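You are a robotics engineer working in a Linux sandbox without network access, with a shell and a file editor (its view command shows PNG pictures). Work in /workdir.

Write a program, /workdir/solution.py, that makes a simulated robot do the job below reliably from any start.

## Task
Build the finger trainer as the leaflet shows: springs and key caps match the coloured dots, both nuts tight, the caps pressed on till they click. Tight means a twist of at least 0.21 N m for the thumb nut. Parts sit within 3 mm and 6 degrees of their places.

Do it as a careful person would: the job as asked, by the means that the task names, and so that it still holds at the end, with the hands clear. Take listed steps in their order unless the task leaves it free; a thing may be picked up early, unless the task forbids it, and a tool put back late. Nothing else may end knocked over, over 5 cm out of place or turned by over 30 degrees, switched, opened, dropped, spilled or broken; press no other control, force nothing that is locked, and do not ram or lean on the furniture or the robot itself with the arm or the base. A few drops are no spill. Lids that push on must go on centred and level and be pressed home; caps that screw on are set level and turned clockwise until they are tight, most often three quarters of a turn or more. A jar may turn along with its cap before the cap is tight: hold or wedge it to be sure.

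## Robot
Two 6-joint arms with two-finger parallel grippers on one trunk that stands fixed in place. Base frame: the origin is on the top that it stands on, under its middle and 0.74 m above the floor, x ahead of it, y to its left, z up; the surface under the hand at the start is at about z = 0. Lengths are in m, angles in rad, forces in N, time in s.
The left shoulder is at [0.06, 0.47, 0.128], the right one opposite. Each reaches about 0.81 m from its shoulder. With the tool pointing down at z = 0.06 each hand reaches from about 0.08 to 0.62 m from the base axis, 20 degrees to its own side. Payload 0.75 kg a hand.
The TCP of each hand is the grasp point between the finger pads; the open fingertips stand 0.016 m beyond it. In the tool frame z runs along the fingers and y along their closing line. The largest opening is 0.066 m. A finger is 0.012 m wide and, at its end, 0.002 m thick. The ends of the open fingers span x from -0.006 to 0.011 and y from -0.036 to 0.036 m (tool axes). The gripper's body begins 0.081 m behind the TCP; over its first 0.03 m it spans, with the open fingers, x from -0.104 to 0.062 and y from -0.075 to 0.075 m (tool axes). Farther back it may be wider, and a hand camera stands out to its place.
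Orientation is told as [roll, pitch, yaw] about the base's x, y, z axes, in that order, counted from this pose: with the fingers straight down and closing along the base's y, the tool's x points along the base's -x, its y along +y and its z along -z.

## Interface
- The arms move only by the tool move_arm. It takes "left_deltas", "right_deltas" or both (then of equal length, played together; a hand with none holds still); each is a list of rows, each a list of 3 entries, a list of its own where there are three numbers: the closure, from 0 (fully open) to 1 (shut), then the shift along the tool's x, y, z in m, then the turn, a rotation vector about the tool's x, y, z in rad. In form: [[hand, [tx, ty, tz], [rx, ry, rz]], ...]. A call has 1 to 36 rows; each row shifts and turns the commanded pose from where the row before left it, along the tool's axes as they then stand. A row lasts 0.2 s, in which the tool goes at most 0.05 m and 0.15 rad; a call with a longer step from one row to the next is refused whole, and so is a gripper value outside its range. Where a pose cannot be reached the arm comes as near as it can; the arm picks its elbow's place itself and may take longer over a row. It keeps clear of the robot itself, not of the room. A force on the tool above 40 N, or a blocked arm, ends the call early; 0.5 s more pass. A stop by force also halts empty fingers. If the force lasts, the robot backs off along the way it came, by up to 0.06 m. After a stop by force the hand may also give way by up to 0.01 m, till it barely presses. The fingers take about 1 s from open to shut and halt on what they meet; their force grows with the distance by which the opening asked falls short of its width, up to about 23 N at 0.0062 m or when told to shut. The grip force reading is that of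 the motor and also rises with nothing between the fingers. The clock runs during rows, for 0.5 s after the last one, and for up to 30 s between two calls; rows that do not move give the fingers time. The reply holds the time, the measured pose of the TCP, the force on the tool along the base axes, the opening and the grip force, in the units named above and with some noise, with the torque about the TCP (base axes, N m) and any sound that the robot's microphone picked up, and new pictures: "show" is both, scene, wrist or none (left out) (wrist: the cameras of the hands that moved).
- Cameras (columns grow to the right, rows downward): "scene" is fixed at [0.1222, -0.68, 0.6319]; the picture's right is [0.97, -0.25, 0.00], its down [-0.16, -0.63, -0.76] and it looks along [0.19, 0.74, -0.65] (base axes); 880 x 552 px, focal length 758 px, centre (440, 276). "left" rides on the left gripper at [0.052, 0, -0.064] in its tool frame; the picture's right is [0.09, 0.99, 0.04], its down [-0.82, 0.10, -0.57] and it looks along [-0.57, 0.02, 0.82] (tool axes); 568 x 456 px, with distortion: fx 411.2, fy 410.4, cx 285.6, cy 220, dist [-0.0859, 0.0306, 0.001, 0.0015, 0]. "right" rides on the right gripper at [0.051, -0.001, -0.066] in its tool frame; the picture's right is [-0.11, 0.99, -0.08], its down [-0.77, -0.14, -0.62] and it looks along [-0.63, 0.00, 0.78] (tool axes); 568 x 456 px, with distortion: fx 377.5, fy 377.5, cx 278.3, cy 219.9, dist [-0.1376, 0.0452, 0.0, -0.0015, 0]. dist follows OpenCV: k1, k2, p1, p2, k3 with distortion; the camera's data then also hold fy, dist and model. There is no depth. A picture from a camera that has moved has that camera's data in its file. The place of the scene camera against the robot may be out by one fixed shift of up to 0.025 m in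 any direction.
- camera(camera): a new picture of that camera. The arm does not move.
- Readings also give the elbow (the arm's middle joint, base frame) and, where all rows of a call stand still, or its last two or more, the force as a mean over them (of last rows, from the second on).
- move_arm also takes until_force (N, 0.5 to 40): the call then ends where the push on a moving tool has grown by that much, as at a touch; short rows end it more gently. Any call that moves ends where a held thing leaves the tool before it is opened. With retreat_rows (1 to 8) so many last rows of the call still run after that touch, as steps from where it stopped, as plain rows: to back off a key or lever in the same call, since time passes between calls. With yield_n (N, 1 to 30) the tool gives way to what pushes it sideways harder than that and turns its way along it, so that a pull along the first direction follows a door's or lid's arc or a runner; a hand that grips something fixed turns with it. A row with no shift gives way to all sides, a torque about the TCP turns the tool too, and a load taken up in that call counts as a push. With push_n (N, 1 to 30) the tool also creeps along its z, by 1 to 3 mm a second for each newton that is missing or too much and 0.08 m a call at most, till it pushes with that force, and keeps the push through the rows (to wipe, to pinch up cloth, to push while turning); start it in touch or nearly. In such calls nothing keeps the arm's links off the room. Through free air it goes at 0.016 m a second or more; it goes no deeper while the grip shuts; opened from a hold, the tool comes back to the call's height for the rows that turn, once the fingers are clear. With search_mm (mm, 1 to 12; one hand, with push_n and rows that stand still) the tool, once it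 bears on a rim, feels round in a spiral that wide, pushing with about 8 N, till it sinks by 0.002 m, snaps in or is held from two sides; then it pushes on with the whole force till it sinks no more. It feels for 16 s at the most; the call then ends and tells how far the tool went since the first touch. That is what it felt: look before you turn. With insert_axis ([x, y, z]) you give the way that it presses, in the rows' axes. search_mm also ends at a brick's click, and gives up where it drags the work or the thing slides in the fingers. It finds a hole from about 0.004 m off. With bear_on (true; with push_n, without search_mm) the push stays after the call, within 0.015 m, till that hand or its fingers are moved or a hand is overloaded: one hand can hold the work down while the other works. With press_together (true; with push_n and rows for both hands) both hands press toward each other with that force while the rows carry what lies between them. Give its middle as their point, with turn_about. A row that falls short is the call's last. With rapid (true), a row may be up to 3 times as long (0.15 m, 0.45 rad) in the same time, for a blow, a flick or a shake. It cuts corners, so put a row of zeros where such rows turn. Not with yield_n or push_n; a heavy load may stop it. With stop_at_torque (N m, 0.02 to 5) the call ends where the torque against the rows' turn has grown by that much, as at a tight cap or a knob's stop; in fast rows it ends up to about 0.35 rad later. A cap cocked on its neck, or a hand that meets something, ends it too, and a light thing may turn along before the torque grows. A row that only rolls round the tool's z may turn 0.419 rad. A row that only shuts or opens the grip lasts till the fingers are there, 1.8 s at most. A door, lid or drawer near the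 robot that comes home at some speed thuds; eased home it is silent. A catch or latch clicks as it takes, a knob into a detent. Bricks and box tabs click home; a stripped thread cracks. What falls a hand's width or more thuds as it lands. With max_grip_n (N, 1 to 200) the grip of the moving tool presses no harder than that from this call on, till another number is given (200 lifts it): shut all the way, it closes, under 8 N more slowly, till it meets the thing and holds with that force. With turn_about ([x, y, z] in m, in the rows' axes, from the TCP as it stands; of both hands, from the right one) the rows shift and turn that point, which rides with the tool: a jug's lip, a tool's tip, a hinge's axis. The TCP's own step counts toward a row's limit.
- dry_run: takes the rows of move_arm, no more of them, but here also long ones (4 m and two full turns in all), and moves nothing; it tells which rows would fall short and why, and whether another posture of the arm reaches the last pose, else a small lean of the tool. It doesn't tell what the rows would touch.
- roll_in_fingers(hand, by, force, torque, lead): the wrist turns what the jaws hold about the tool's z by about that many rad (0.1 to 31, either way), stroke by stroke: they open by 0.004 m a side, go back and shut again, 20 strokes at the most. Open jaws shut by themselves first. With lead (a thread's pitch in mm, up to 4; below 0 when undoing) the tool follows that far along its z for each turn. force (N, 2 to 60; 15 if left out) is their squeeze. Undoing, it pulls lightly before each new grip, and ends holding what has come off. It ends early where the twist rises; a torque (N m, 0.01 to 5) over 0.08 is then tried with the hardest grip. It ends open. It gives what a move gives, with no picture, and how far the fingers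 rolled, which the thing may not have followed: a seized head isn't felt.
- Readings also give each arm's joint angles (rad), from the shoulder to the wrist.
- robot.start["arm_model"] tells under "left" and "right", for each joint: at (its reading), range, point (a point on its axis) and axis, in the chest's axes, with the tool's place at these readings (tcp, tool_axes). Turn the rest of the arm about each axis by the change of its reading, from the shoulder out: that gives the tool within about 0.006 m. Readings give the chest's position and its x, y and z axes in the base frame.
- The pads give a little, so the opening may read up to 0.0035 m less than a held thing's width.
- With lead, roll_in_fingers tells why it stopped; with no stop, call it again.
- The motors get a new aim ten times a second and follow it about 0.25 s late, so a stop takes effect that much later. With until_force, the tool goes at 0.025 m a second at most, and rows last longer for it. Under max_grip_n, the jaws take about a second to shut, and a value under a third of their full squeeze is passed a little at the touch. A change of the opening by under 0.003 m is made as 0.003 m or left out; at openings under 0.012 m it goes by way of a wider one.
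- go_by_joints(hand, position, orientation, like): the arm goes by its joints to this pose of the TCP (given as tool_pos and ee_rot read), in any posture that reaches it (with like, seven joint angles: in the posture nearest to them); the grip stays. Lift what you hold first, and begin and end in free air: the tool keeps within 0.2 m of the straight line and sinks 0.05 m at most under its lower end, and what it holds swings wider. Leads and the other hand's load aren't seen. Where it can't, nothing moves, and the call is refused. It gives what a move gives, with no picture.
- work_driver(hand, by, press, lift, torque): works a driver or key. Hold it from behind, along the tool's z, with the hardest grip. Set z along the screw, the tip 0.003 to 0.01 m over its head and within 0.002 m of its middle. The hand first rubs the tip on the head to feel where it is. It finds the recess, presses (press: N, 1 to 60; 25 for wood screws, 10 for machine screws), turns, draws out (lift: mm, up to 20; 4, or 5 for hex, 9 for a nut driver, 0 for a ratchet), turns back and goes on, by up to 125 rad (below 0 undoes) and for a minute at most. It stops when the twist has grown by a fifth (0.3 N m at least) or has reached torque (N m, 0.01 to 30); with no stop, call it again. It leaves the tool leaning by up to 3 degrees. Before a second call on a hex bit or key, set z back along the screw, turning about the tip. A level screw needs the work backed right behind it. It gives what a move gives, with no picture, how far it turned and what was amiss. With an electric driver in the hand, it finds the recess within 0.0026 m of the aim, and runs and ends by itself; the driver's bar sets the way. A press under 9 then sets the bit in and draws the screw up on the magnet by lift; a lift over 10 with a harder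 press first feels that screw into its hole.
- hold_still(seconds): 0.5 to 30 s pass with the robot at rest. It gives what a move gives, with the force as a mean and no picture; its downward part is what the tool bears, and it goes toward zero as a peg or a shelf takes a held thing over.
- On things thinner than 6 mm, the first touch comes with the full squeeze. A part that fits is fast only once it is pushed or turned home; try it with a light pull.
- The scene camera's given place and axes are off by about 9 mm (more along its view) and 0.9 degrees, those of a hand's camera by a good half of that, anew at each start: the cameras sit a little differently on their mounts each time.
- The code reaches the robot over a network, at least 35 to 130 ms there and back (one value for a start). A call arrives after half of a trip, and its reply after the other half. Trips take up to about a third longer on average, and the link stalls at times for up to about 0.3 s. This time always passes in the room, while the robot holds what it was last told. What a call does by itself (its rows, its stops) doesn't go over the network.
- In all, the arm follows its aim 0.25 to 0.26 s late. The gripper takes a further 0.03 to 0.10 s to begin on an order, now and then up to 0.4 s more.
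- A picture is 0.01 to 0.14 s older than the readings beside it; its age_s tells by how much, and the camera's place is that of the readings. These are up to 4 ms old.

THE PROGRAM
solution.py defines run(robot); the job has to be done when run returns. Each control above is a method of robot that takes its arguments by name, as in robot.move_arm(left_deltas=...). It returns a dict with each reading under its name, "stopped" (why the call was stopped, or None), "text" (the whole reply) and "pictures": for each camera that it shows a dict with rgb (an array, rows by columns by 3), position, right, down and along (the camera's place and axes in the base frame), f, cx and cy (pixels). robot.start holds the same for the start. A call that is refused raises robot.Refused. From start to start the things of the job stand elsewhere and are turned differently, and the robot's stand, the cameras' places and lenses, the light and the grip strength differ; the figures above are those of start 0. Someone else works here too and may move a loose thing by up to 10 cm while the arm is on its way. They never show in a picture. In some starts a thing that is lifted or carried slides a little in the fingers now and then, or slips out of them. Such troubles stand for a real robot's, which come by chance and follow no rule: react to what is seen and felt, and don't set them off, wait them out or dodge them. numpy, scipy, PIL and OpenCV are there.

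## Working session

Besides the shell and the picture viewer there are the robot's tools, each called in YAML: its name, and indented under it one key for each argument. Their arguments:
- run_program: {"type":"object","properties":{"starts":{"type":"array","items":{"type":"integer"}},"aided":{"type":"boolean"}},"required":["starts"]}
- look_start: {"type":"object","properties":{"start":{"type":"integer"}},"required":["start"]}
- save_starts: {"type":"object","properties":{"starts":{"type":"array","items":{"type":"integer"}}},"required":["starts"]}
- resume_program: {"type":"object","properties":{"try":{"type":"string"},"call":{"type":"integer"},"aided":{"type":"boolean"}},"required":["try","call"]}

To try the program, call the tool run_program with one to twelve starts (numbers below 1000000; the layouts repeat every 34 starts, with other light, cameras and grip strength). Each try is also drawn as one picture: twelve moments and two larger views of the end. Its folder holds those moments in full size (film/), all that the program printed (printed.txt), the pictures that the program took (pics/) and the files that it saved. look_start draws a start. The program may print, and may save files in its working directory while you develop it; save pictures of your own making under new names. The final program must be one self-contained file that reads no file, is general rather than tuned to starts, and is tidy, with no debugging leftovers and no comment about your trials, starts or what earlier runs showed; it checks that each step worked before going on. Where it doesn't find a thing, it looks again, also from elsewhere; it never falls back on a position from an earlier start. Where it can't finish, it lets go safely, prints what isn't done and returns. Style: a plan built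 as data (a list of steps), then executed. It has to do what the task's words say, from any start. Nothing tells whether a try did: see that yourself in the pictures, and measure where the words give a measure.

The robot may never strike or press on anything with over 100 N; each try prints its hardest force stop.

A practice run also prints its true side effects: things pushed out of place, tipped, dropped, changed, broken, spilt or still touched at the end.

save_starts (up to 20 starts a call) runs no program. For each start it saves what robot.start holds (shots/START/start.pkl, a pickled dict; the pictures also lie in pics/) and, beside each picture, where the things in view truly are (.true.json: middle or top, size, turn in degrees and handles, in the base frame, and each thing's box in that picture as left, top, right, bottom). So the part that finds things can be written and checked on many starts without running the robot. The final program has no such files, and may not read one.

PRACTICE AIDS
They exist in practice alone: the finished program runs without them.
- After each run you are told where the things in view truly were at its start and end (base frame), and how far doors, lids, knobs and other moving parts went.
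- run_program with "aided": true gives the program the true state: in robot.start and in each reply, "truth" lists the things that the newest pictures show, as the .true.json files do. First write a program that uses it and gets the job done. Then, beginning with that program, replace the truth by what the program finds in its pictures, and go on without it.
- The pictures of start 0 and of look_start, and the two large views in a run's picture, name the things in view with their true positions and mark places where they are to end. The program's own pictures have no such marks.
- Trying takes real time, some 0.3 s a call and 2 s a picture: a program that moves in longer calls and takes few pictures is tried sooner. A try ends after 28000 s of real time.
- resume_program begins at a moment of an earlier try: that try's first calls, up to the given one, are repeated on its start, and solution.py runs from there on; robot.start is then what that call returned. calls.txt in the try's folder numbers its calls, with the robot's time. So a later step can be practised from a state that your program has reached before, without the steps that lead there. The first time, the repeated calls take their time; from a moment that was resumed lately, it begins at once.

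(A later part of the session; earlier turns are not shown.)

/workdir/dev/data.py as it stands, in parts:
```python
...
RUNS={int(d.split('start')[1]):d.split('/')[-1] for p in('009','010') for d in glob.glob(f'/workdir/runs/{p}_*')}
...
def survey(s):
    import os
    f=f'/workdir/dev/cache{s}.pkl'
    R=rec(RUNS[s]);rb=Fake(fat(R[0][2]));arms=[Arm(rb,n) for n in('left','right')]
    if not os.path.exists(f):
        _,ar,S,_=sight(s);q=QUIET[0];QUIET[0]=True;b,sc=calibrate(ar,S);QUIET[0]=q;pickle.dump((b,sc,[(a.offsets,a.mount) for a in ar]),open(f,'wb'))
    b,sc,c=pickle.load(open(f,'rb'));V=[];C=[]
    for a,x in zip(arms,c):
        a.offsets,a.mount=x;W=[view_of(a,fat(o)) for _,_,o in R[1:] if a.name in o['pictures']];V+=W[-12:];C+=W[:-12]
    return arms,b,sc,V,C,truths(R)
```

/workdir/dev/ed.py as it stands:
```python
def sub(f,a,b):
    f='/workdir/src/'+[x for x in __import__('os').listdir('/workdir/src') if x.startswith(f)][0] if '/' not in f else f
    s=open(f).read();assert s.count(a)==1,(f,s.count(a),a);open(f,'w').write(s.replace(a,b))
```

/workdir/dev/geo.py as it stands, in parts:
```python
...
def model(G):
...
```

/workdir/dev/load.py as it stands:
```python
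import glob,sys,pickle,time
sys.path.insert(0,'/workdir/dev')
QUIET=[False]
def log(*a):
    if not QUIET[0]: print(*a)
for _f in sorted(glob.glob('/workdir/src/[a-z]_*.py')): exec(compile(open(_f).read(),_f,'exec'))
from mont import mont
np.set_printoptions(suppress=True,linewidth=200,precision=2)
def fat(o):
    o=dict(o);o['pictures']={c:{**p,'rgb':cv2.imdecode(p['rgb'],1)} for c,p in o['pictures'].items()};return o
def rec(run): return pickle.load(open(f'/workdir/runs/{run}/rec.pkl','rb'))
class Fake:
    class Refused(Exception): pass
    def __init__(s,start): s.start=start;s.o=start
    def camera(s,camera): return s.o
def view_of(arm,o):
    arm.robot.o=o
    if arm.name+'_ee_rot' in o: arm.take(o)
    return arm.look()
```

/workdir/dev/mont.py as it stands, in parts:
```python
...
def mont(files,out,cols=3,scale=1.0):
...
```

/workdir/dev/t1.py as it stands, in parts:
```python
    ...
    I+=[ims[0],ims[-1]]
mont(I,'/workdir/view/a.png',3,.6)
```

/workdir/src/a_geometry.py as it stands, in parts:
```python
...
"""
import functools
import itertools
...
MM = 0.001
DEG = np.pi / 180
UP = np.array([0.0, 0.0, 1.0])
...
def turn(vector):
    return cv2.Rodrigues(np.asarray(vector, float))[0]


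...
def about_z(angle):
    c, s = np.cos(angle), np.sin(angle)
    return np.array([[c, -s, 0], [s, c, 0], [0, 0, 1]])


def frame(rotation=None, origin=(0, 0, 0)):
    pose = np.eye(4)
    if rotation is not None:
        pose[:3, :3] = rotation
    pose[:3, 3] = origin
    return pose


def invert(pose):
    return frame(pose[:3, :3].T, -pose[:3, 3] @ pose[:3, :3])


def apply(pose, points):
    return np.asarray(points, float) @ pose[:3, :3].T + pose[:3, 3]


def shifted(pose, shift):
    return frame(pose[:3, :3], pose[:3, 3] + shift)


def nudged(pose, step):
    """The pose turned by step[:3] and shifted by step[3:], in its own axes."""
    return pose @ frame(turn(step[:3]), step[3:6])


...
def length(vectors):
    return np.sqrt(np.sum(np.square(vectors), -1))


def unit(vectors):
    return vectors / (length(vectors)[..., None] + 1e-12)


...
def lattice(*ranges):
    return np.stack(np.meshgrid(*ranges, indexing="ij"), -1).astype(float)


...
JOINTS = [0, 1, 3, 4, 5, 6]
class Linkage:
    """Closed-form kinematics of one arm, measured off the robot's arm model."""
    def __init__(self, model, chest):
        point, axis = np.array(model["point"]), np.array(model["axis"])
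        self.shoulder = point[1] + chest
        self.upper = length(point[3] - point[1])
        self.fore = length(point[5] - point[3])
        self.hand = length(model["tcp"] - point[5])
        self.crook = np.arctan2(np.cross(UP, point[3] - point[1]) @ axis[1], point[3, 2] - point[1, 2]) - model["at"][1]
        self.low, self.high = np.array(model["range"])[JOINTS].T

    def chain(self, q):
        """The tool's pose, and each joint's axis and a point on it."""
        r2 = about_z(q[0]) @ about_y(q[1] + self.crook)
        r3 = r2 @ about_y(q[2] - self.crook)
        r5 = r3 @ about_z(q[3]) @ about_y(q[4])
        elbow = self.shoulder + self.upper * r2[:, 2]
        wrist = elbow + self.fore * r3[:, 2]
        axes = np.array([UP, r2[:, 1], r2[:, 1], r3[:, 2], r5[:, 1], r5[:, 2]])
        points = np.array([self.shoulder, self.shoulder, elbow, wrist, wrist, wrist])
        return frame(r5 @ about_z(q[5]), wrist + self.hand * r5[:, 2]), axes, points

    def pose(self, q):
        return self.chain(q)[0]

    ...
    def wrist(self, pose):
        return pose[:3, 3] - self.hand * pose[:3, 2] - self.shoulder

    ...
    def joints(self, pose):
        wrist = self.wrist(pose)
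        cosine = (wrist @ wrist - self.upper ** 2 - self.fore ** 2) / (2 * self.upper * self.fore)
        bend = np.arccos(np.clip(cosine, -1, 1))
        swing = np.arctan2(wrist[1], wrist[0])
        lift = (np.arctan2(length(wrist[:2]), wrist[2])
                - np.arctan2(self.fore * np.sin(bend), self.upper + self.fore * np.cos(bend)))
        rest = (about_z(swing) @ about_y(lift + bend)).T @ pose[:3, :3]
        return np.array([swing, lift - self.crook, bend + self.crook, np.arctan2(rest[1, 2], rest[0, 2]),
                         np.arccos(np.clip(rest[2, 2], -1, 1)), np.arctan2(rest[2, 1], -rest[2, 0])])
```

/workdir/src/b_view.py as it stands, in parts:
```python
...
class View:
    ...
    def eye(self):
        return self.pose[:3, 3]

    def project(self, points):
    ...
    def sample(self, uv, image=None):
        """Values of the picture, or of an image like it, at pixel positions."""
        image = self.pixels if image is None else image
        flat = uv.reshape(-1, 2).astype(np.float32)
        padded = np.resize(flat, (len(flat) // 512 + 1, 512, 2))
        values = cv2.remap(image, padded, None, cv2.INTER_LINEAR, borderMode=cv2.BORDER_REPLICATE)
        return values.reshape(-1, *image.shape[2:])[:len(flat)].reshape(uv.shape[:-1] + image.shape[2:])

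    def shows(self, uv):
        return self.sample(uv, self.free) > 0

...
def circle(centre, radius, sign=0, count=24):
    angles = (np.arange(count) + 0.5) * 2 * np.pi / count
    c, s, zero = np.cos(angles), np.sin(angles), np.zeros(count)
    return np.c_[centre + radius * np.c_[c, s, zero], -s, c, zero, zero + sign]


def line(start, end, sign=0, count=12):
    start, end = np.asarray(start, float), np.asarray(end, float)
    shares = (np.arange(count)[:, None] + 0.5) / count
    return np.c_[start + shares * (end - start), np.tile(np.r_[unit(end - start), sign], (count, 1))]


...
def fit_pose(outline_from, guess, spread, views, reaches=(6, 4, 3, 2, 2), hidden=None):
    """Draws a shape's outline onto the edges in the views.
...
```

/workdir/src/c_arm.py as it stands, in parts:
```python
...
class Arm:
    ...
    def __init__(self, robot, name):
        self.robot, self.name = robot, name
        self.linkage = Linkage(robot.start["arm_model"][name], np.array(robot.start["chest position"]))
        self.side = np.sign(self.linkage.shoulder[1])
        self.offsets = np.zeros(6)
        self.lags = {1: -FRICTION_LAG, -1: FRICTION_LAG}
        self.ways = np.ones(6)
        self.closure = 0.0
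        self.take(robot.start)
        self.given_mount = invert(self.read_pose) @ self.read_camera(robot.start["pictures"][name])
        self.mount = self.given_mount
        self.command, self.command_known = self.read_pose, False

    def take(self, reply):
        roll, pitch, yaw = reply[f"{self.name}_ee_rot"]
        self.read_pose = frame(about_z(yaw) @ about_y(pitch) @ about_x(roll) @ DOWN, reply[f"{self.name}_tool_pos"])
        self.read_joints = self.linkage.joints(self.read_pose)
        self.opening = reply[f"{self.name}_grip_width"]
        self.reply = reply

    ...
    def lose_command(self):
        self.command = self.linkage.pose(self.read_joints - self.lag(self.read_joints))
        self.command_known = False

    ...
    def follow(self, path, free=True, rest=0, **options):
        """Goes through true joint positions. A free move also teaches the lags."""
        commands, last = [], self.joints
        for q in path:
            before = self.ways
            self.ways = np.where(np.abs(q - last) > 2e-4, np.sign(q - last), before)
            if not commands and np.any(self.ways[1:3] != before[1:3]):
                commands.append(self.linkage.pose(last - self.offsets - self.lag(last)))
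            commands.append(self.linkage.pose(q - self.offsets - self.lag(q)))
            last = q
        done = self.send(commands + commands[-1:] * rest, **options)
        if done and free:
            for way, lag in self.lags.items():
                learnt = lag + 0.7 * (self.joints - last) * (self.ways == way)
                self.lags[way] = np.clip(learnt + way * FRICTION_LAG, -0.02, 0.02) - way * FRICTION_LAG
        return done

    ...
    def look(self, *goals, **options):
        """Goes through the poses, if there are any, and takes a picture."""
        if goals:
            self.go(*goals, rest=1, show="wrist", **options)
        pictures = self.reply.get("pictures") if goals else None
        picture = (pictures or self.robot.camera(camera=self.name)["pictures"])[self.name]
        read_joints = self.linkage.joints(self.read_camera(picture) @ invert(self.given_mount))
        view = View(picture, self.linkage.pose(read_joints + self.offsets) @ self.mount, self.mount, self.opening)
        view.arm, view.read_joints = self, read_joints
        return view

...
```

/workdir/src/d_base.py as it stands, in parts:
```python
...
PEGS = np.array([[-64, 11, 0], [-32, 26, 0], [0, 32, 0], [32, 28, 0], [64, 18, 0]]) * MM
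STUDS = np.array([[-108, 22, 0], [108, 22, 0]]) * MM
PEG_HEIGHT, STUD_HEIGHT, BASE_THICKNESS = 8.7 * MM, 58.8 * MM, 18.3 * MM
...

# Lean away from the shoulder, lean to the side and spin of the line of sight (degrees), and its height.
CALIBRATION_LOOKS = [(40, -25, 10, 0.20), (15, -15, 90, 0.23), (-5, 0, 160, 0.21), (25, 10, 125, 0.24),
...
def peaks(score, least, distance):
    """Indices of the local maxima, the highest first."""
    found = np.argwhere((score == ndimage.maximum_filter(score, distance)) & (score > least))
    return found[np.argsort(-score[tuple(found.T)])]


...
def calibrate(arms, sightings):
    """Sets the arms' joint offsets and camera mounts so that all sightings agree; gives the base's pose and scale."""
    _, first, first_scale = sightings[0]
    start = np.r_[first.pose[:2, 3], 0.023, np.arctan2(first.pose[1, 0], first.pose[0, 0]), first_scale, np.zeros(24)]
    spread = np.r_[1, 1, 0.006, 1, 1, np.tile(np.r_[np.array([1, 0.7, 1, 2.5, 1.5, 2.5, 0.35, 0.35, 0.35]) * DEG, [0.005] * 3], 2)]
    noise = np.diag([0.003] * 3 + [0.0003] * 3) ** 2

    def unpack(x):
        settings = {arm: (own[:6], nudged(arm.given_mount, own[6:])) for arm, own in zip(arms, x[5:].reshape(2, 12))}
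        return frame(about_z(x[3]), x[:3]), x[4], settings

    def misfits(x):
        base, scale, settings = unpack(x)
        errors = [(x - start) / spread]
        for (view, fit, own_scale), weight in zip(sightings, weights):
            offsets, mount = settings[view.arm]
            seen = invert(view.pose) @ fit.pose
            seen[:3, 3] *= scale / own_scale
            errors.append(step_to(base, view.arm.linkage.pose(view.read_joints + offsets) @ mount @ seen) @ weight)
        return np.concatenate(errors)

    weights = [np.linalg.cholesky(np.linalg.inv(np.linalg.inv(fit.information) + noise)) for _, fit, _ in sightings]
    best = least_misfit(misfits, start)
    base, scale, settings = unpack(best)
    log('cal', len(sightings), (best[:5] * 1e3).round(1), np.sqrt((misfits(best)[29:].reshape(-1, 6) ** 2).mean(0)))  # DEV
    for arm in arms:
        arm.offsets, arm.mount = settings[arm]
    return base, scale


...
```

```bash
cd /workdir/dev && python - <<'E'
from ed import sub
sub('a','import functools','import copy\nimport functools')
sub('a','''        self.low, self.high = np.array(model["range"])[JOINTS].T
''','''        self.low, self.high = np.array(model["range"])[JOINTS].T
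        self.tilt = np.eye(3)

    def reseated(self, tilt, shift):
        """The same arm on a mount that is a little out of level and out of place."""
        other = copy.copy(self)
        other.tilt, other.shoulder = turn([*tilt, 0]), self.shoulder + shift
        return other
''')
sub('a','r2 = about_z(q[0]) @','r2 = self.tilt @ about_z(q[0]) @')
sub('a','axes = np.array([UP, r2','axes = np.array([self.tilt[:, 2], r2')
sub('a','''        wrist = self.wrist(pose)
        cosine''','''        wrist = self.wrist(pose) @ self.tilt
        cosine''')
sub('a','rest = (about_z(swing)','rest = (self.tilt @ about_z(swing)')
sub('c','''        self.linkage = Linkage(robot.start["arm_model"][name], np.array(robot.start["chest position"]))
''','''        self.given_linkage = Linkage(robot.start["arm_model"][name], np.array(robot.start["chest position"]))
        self.linkage = self.given_linkage
''')
sub('c','self.read_joints = self.linkage.joints(self.read_pose)','self.read_joints = self.given_linkage.joints(self.read_pose)')
sub('c','self.command = self.linkage.pose(self.read_joints','self.command = self.given_linkage.pose(self.read_joints')
sub('c','self.linkage.pose(last - self.offsets','self.given_linkage.pose(last - self.offsets')
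sub('c','self.linkage.pose(q - self.offsets','self.given_linkage.pose(q - self.offsets')
sub('c','read_joints = self.linkage.joints(self.read_camera','read_joints = self.given_linkage.joints(self.read_camera')
sub('d','''first_scale, np.zeros(24)]
    spread = np.r_[1, 1, 0.006, 1, 1, np.tile(np.r_[np.array([1, 0.7, 1, 2.5, 1.5, 2.5, 0.35, 0.35, 0.35]) * DEG, [0.005] * 3], 2)]''','''first_scale, np.zeros(34)]
    spread = np.r_[1, 1, 0.006, 1, 1, ARM_SPREAD, ARM_SPREAD]''')
sub('d','''        settings = {arm: (own[:6], nudged(arm.given_mount, own[6:])) for arm, own in zip(arms, x[5:].reshape(2, 12))}''','''        settings = {arm: (own[:6], nudged(arm.given_mount, own[6:12]), arm.given_linkage.reseated(own[12:14], own[14:]))
                    for arm, own in zip(arms, x[5:].reshape(2, -1))}''')
sub('d','offsets, mount = settings[view.arm]','offsets, mount, linkage = settings[view.arm]')
sub('d','view.arm.linkage.pose(view.read_joints','linkage.pose(view.read_joints')
sub('d','arm.offsets, arm.mount = settings','arm.offsets, arm.mount, arm.linkage = settings')
sub('d','[29:]','[39:]')
sub('d','''# Lean away from the shoulder, lean''','''# How far an arm may be from what it reads: joint offsets, the camera's turn and shift, the mount's tilt and shift.
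ARM_SPREAD = np.r_[np.array([1, 0.7, 1, 2.5, 1.5, 2.5]) * DEG, [0.006] * 3, [5 * MM] * 3, [0.006] * 2, [4 * MM] * 3]

# Lean away from the shoulder, lean''')
sub('/workdir/dev/data.py','(a.offsets,a.mount) for','(a.offsets,a.mount,vars(a.linkage)) for')
sub('/workdir/dev/data.py','a.offsets,a.mount=x;','a.offsets,a.mount,l=x;a.linkage=copy.copy(a.linkage);a.linkage.__dict__.update(l);')
E
cat >> data.py <<'E'
def crop(v,p,half=.032,size=160):
    u=v.project(np.array(p));h=half*v.focal[0]/((np.array(p)-v.eye)@v.pose[:3,2]);k=size/2/h
    M=np.array([[k,0,size/2-k*u[0]],[0,k,size/2-k*u[1]]])
    return cv2.warpAffine(v.pixels,M,(size,size),flags=cv2.INTER_CUBIC).clip(0,255).astype(np.uint8),M
def best_views(V,p,n):
    W=[v for v in V if v.shows(v.project(p+.015*np.array([[1,1,0],[1,-1,0],[-1,1,0],[-1,-1,0]]))).all()]
    return sorted(W,key=lambda v:length(v.eye-p))[:n]
E
cat > t4.py <<'E'
from data import *
I=[];names={}
for s in sorted(RUNS):
    arms,b,sc,V,C,T=survey(s)
    for t in T:
        part=any(k in t['name'] for k in('spring','plunger','spacer','cap','nut'))
        if not part: names.setdefault(t['name'],t)
        if part and t.get('tilt',0)>5:
            for v in best_views(V,np.array(t['centre']),2):
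                im=crop(v,t['centre'],.04,200)[0];cv2.putText(im,'%d t%d'%(s,t['tilt']),(2,14),0,.5,(255,0,0));I.append(im)
mont(I,'/workdir/view/a.png',8,1)
for t in names.values(): print(t['name'],t['centre'],t.get('size'),t.get('tilt'))
E
python t4.py
```

```text
trainer base [0.271, -0.05, 0.048] [0.248, 0.109, 0.076] 0
guide plate [0.382, -0.055, 0.025] [0.242, 0.048, 0.006] 0
```

View /workdir/view/a.png

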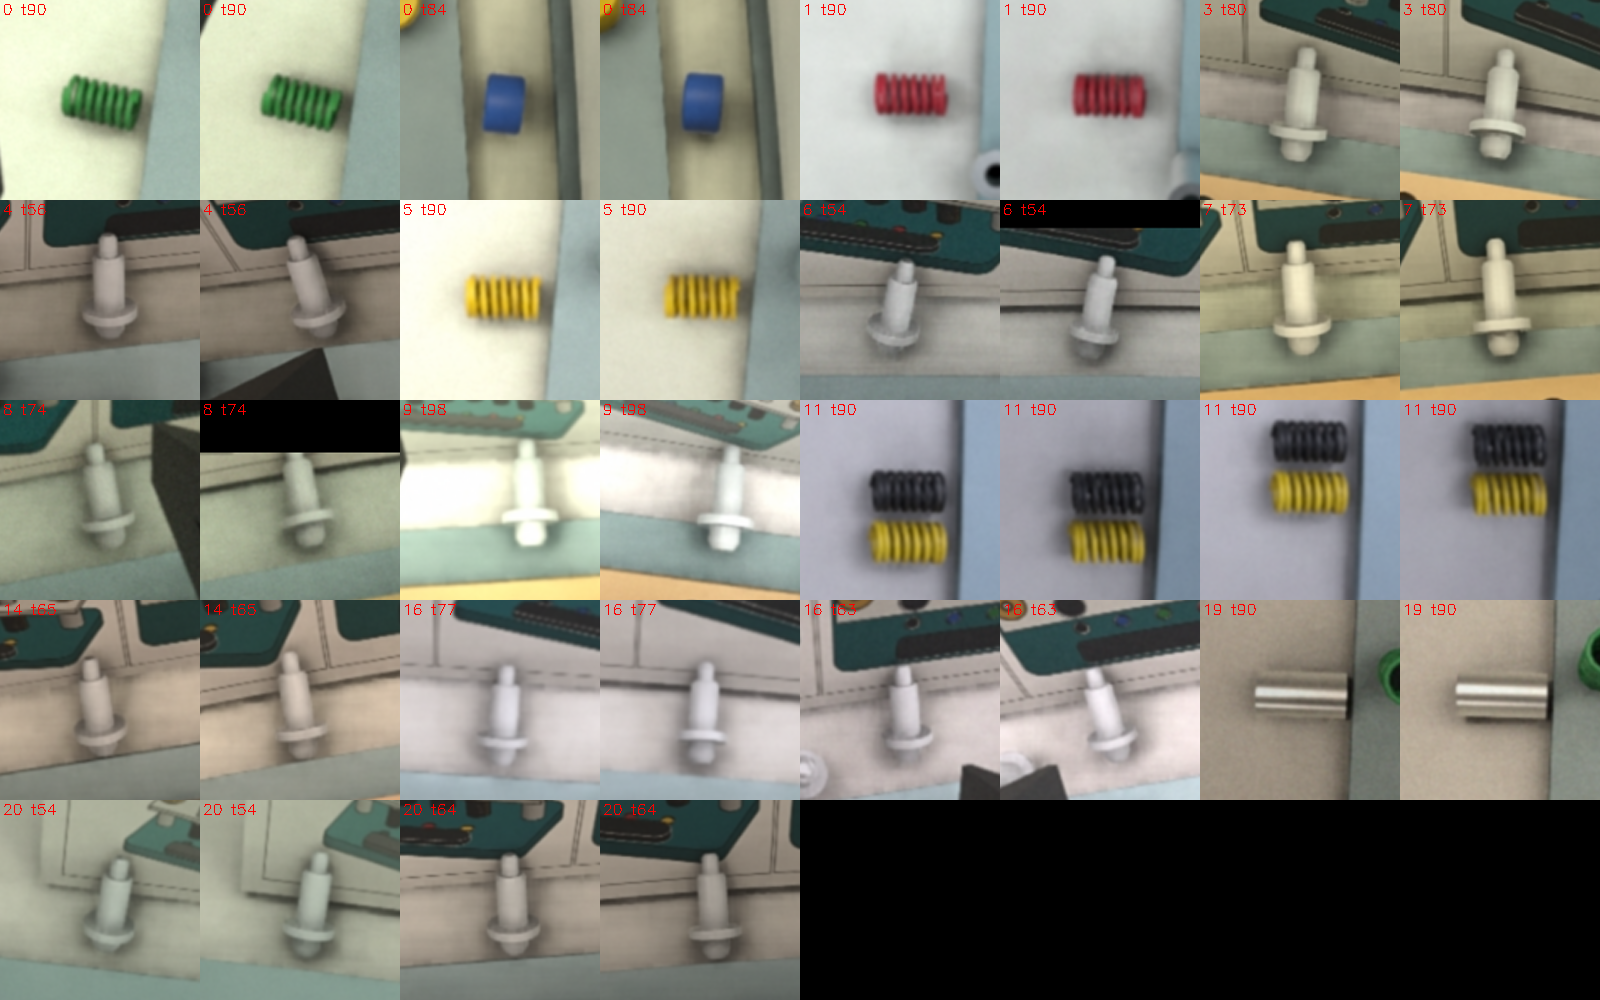

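```bash
cd /workdir/dev && cat >> ../src/b_view.py <<'E'
class EdgeField:
    """For level slices through a box: how well the views agree on a level edge, and which way it runs."""
    CELL = np.array([1.25, 1.25, 3.0]) * MM

    def __init__(self, views, low, high):
        self.views, self.low = views, np.asarray(low)
        xs, ys, zs = (np.arange(*span) for span in zip(low, high, self.CELL))
        total = np.zeros((len(zs), len(xs), len(ys), 3), np.float32)
        for view in views:
            uv = view.project(lattice(xs, ys, zs[:1])[:, :, 0])
            gx, gy = np.gradient(cv2.GaussianBlur(view.sample(uv), (0, 0), 0.5), axis=(0, 1))
            xx, xy, yy = (np.sum(product, 2) for product in (gx * gx, gx * gy, gy * gy))
            energy = xx + yy + 60
            edges = np.dstack([xx - yy, 2 * xy, energy]) * (view.shows(uv) / energy)[..., None]
            under = ((view.eye - low) / self.CELL)[1::-1]
            for layer, z in zip(total, zs):
                shrink = (view.eye[2] - z) / (view.eye[2] - zs[0])
                layer += cv2.warpAffine(edges, np.c_[shrink * np.eye(2), (1 - shrink) * under], (len(ys), len(xs)))
        self.edges = np.moveaxis(total[..., :2] / (total[..., 2:] + 0.5), -1, 0).copy()

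    def match(self, outline):
        """For each cell, the evidence for an outline that is centred over it; its heights count as they are."""
        cells = np.round((outline[:, :3] - self.low * UP) / self.CELL).astype(int)
        across = 2 * np.arctan2(outline[:, 3], -outline[:, 4])
        layers, rows, columns = self.edges.shape[1:]
        score = np.zeros((rows, columns), np.float32)
        for (i, j, k), shares in zip(cells, np.c_[np.cos(across), np.sin(across)].tolist()):
            target = score[max(-i, 0):rows - i, max(-j, 0):columns - j]
            for edges, share in zip(self.edges[:, np.clip(k, 0, layers - 1)], shares):
                target += share * edges[max(i, 0):rows + i, max(j, 0):columns + j]
        return score / len(outline)

    def search(self, outline_from, poses, count):
        """The likeliest places for a shape that stands like one of the poses, whose x and y are zero."""
        best, which = np.full(self.edges.shape[2:], -1, np.float32), np.zeros(self.edges.shape[2:], int)
        for index, pose in enumerate(poses):
            outline = outline_from(apply(invert(pose), 100 * UP))
            score = self.match(np.c_[apply(pose, outline[:, :3]), outline[:, 3:6] @ pose[:3, :3].T])
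            which[score > best] = index
            best = np.maximum(best, score)
        return [(best[i, j], shifted(poses[which[i, j]], (self.low + (i, j, 0) * self.CELL) * (1, 1, 0)))
                for i, j in peaks(best, 0.1, 7)[:count]]


E
tail -c 200 ../src/b_view.py | cat -A | tail -3; grep -n -B3 'class EdgeField' ../src/b_view.py
cat > t5.py <<'E'
from data import *
I=[]
for s in (0,8,9,16):
    arms,b,sc,V,C,T=survey(s);mat=b[2,3]-BASE_THICKNESS*sc;t=time.time()
    F=EdgeField(V,[.1,-.46,mat-.009],[.62,.46,mat+.048]);print(time.time()-t,sc)
    for k in (3,9):
        c,sn=F.edges[:,k];h=(np.arctan2(sn,c)%(2*np.pi))/2/np.pi*180
        I.append(cv2.cvtColor(np.dstack([h,0*h+200,np.hypot(c,sn)*255]).astype(np.uint8),cv2.COLOR_HSV2RGB)[::-1,::-1].copy())
mont(I[:2]+I[2::2]+I[-1:],'/workdir/view/a.png',2,1)
E
python t5.py
```

```text
                for i, j in peaks(best, 0.1, 7)[:count]]$
$
$
142-        pose = nudged(pose, step)
143-    hits = np.sum(np.abs(offsets - slopes @ step) < 1.0)
144-    return Fit(pose, information, hits / max(count, 1), int(count))
145:class EdgeField:
2.8969478607177734 0.9924457129011062
2.471283435821533 0.970020621321923
2.488694906234741 1.0006931120827571
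2.7117199897766113 0.9287022159354968
```

View /workdir/view/a.png

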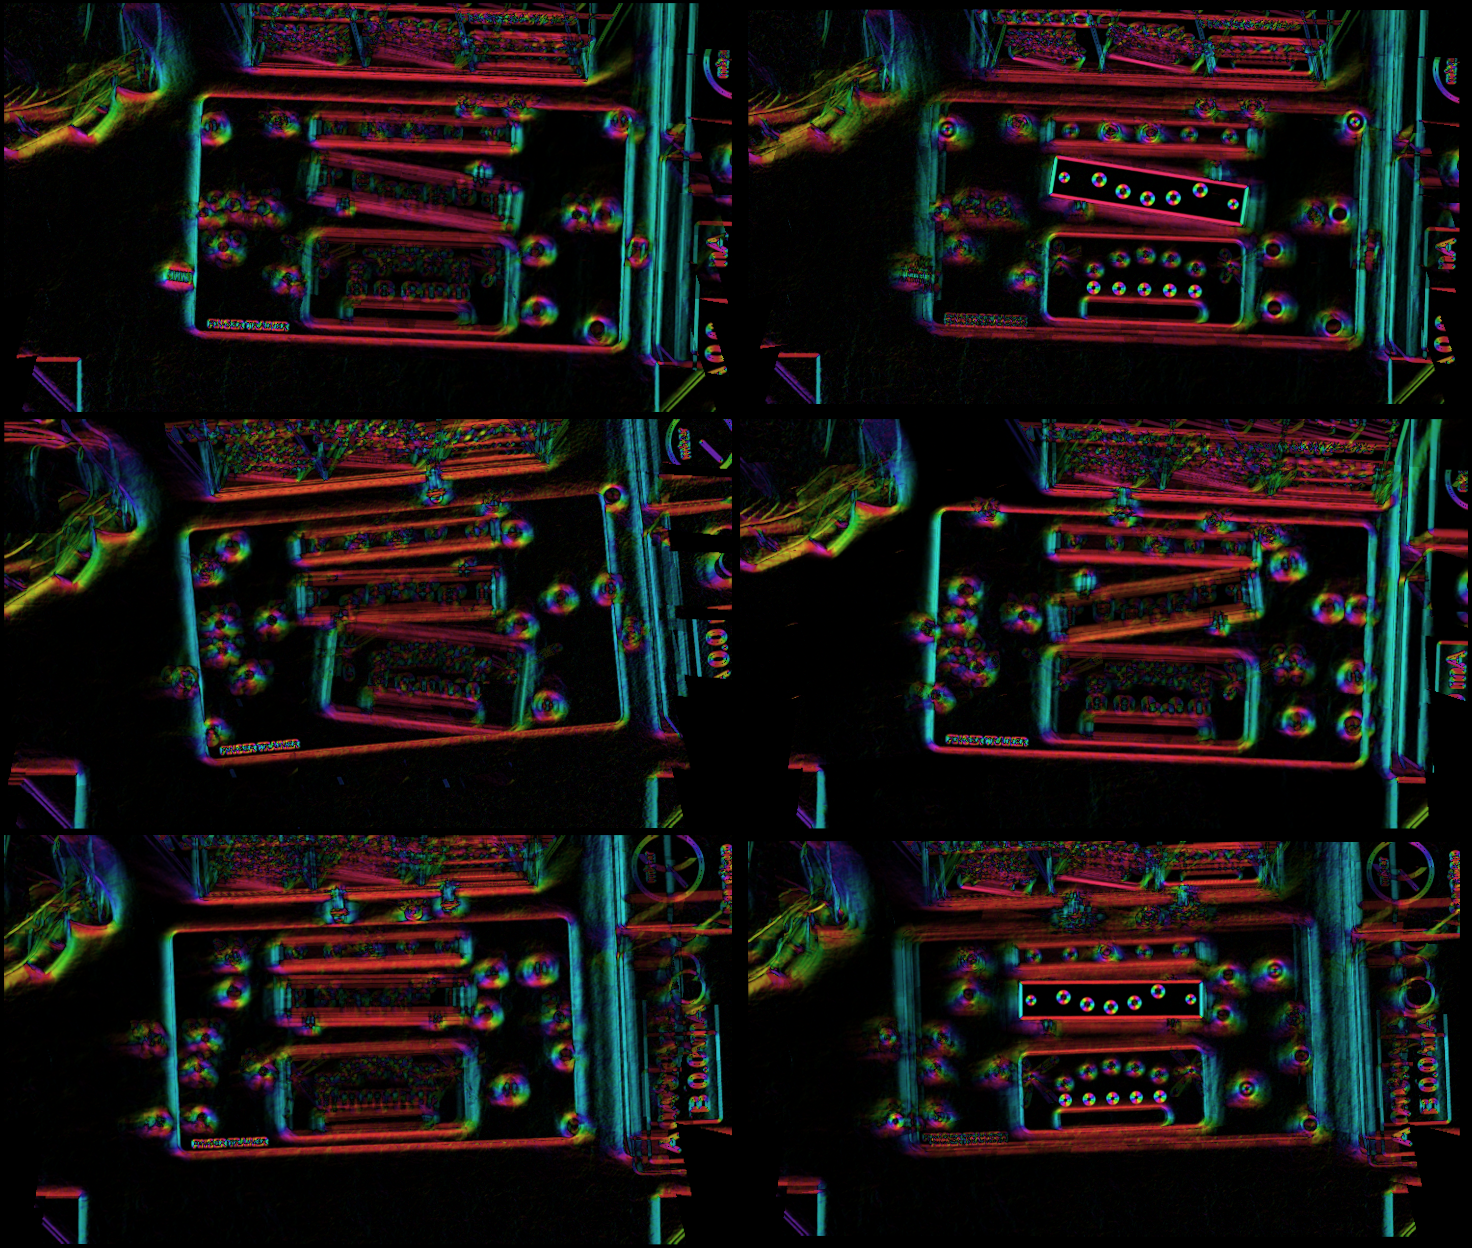

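```bash
cd /workdir/dev && python - <<'E'
from ed import sub
sub('b','int(count))\nclass EdgeField','''int(count))


def peaks(score, least, distance):
    """Indices of the local maxima, the highest first."""
    found = np.argwhere((score == ndimage.maximum_filter(score, distance)) & (score > least))
    return found[np.argsort(-score[tuple(found.T)])]


class EdgeField''')
sub('d','''def peaks(score, least, distance):
    """Indices of the local maxima, the highest first."""
    found = np.argwhere((score == ndimage.maximum_filter(score, distance)) & (score > least))
    return found[np.argsort(-score[tuple(found.T)])]


''','')
sub('b','energy = xx + yy + 60','energy = (xx + yy + cv2.dilate(xx + yy, np.ones((5, 5)))) / 2 + 120')
E
cat > ../src/e_shapes.py <<'E'
# ------------------------------------------------------------------ shapes

def rectangle(half, z, sign=0, corner=0.0):
    x, y = half
    return np.concatenate([line((corner - x, -y, z), (x - corner, -y, z), sign, 30),
                           line((x, corner - y, z), (x, y - corner, z), sign),
                           line((x - corner, y, z), (corner - x, y, z), sign, 30),
                           line((-x, y - corner, z), (-x, corner - y, z), sign)])


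def outside(*gaps):
    """Signed distance to a shape, from the gaps to it along axes at right angles."""
    return np.sqrt(sum(np.maximum(gap, 0) ** 2 for gap in gaps)) + np.minimum(functools.reduce(np.maximum, gaps), 0)


class Turned:
    """A round part. Its profile lists height and radius from the foot up; holes gives the radius at each end."""

    def __init__(self, profile, holes, scale):
        self.profile = np.array(profile) * scale * MM
        self.holes = np.array(holes) * scale * MM
        self.height, self.radius = self.profile.max(0)
        self.walls = [(z0, z1, r0) for (z0, r0), (z1, r1) in zip(self.profile, self.profile[1:]) if r0 == r1]

    def distance(self, points):
        r, z = length(points[..., :2]), points[..., 2]
        return np.min([outside(r - max(r0, r1), np.maximum(z0 - z, z - z1))
                       for (z0, r0), (z1, r1) in zip(self.profile, self.profile[1:]) if z1 > z0], 0)

    def outline(self, eye):
        closed = np.r_[[[0, 0]], self.profile, [[self.height, 0]]]
        rise, flare = unit(np.diff(closed, axis=0)).T
        pieces = []
        for i, (z, r) in enumerate(self.profile):
            if flare[i] * rise[i + 1] > rise[i] * flare[i + 1]:
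                ring = circle(z * UP, r, count=int(r / (0.25 * MM)))
                sight = unit(eye - ring[:, :3])
                radial = np.sum(sight[:, :2] * ring[:, :2], 1) / r
                below, above = (rise[j] * radial - flare[j] * sight[:, 2] > 0 for j in (i, i + 1))
                sharp = rise[i] * rise[i + 1] + flare[i] * flare[i + 1] < 0.1
                pieces.append(ring[below | above if sharp else below ^ above])
        for z0, z1, r in self.walls:
            if length(eye[:2]) > r + 0.2 * abs(eye[2]):
                for side in (-1, 1):
                    spoke = about_z(side * np.arccos(r / length(eye[:2]))) @ unit(eye * (1, 1, 0)) * r
                    count = int((z1 - z0) * length(unit(eye)[:2]) / (1.6 * MM))
                    pieces.append(line(*[spoke + z0 * UP, spoke + z1 * UP][::side], count=count))
        for z, hole, way in zip((0, self.height), self.holes, (-1, 1)):
            if hole and way * unit(eye - z * UP)[2] > 0.25:
                pieces.append(circle(z * UP, hole, count=int(hole / (0.25 * MM))))
        outline = np.concatenate(pieces)
        return outline[~behind(self.distance, outline[:, :3], eye, self.height)]


class Slab:
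    """A flat box, with its origin in the middle of its underside and round holes as x, y and radius."""

    def __init__(self, size, scale, holes=(), corner=0):
        self.half, self.height = np.array(size[:2]) * scale * MM / 2, size[2] * scale * MM
        self.holes, self.corner = np.reshape(holes, (-1, 3)) * scale * MM, corner * scale * MM
        self.radius = length(self.half)

    def distance(self, points):
        return outside(np.abs(points[..., 0]) - self.half[0], np.abs(points[..., 1]) - self.half[1],
                       np.abs(points[..., 2] - self.height / 2) - self.height / 2)

    def outline(self, eye):
        return np.concatenate([rectangle(self.half, self.height, corner=self.corner)]
                              + [circle((x, y, self.height), r) for x, y, r in self.holes])


def behind(distance, points, eye, depth):
    """Which points the eye cannot see, because a solid lies on the first stretch of the way to it."""
    way = points[:, None] + unit(eye - points)[:, None] * np.arange(2 * MM, depth, 2 * MM)[:, None]
    return distance(way).min(1) < -0.2 * MM


def kit_shapes(scale):
    plate_holes = np.r_[np.c_[PEGS[:, :2] / MM, [7] * 5], np.c_[STUDS[:, :2] / MM, [4.6] * 2]] - (0, 22, 0)
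    return {
        "spring": Turned([(0, 9), (30, 9)], (6.6, 6.6), scale),
        "plunger": Turned([(0, 4), (2, 5.7), (9, 5.7), (9, 11), (12, 11), (12, 6), (34, 6), (35, 5), (35, 3.5),
                           (42, 3.5), (43, 2.5)], (0, 0), scale),
        "spacer": Turned([(0, 9), (35, 9)], (4.5, 4.5), scale),
        "nut": Turned([(0, 12.5), (1, 13.5), (10, 13.5), (11, 12.5)], (4.2, 4.2), scale),
        "cap": Turned([(0, 12), (13, 12), (14, 11)], (3.6, 0), scale),
        "stud": Turned([(0, 4), (58.8, 4)], (0, 0), scale),
        "peg": Turned([(0, 6), (8.7, 6)], (0, 0), scale),
        "plate": Slab((244, 48, 6), scale, plate_holes),
        "rack": Slab((250, 30, 12), scale, [(50 * i, 0, 6.5) for i in range(-2, 3)]),
        "mat": Slab((546, 300, 10), scale, corner=16),
        "base": Slab((250, 110, 18.3), scale, corner=16),
    }


E
cat >> data.py <<'E'
def drawn(v,shape,pose,half=.028,size=200,text=''):
    im,M=crop(v,apply(pose,shape.height/2*UP),half,size);o=shape.outline(apply(invert(pose),v.eye))
    for u in v.project(apply(pose,o[:,:3]))@M[:,:2].T+M[:,2]: cv2.circle(im,tuple(np.round(u).astype(int)),0,(255,0,255),2)
    cv2.putText(im,text,(2,14),0,.45,(255,0,0));return im
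E
cat > t6.py <<'E'
from data import *
I=[]
for s in (3,4):
    arms,b,sc,V,C,T=survey(s);mat=b[2,3]-BASE_THICKNESS*sc;K=kit_shapes(sc)
    F=EdgeField(V,[.1,-.46,mat-.009],[.62,.46,mat+.05])
    for k,n,poses in (('mat',1,[frame(about_z(np.pi/2+a*DEG),(mat-.01*sc)*UP) for a in np.arange(-12,12,.5)]),('plate',1,[frame(about_z(a*DEG),(mat+.012*sc)*UP) for a in np.arange(0,360,1.5)]),('rack',1,[frame(about_z(np.pi/2+a*DEG),mat*UP) for a in np.arange(-12,12,1)]),
        *[(k,n,[frame(None,(mat+d)*UP) for d in (0,-.01)]) for k,n in(('spring',5),('plunger',4),('spacer',2),('cap',5),('nut',2))]):
        t=time.time();c=F.search(K[k].outline,poses,n+3);print(k,'%.1fs'%(time.time()-t),np.array([x[0] for x in c]))
        for j,(_,p) in enumerate(c[:n]):
            f=fit_pose(K[k].outline,p,[.002,.002,.02,.003,.003,.003],V,(4,3,2,2))
            if j<2:print('   ',(f.pose[:3,3]-mat*UP)*1e3,round(f.support,2))
            if n>1 and j<1:
                c0=f.pose[:3,3];W=sorted(best_views(V+C,c0,50),key=lambda v:unit(v.eye-c0)[2])
                for v in (W[0],W[1],W[len(W)//2],W[-1]): I.append(drawn(v,K[k],fit_pose(K[k].outline,f.pose,[.002]*3+[.001]*3,[v],(2,2)).pose,text=k))
mont(I,'/workdir/view/a.png',8,1)
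E
python t6.py
```

```text
mat 0.9s [0.34 0.34 0.33 0.29]
    [355.08   4.14 -11.04] 0.67
plate 19.0s [0.52 0.22 0.19 0.18]
    [403.55  -3.05  13.15] 0.84
rack 1.7s [0.48 0.37 0.33 0.33]
    [472.8   -6.24   0.34] 0.72
spring 0.1s [0.37 0.37 0.33 0.32 0.31 0.31 0.3  0.3 ]
    [ 335.52 -231.09   -0.34] 0.73
    [411.64 259.46   1.69] 0.57
plunger 0.1s [0.29 0.26 0.24 0.24 0.23 0.23 0.23]
    [496.03 218.11   1.31] 0.72
    [507.49  -6.     1.21] 0.72
spacer 0.1s [0.36 0.36 0.3  0.28 0.28]
    [317.86 244.43   0.95] 0.55
    [387.45 168.01   0.6 ] 0.65
cap 0.1s [0.6  0.55 0.44 0.43 0.41 0.36 0.36 0.34]
    [ 414.34 -159.36    0.92] 0.8
    [450.48 168.12   1.3 ] 0.76
nut 0.1s [0.39 0.38 0.3  0.3  0.29]
    [ 356.6  -199.94    5.22] 0.74
    [ 317.38 -159.82    5.16] 0.73
mat 1.1s [0.34 0.32 0.25 0.25]
    [358.02  12.56 -11.45] 0.75
plate 19.4s [0.58 0.24 0.21 0.21]
    [405.79   8.76  12.41] 0.96
rack 1.6s [0.59 0.4  0.39 0.33]
    [472.5   10.76  -0.13] 0.87
spring 0.1s [0.5  0.46 0.42 0.41 0.33 0.31 0.31 0.3 ]
    [362.55 208.54  -1.15] 0.77
    [357.59 276.21  -0.11] 0.7
plunger 0.1s [0.36 0.36 0.34 0.28 0.27 0.26 0.26]
    [486.63 232.22   0.37] 0.79
    [507.59  -9.95   0.7 ] 0.79
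spacer 0.0s [0.59 0.55 0.4  0.34 0.33]
    [337.36 157.8   -0.05] 0.85
    [270.33 150.12   0.13] 0.87
cap 0.0s [0.52 0.47 0.41 0.4  0.39 0.37 0.34 0.31]
    [ 391.24 -186.05    0.46] 0.83
    [ 332.02 -170.09    0.9 ] 0.99
nut 0.1s [0.4  0.35 0.31 0.31 0.29]
    [507.72 132.34   3.83] 0.73
    [ 301.97 -241.54    4.54] 0.68
```

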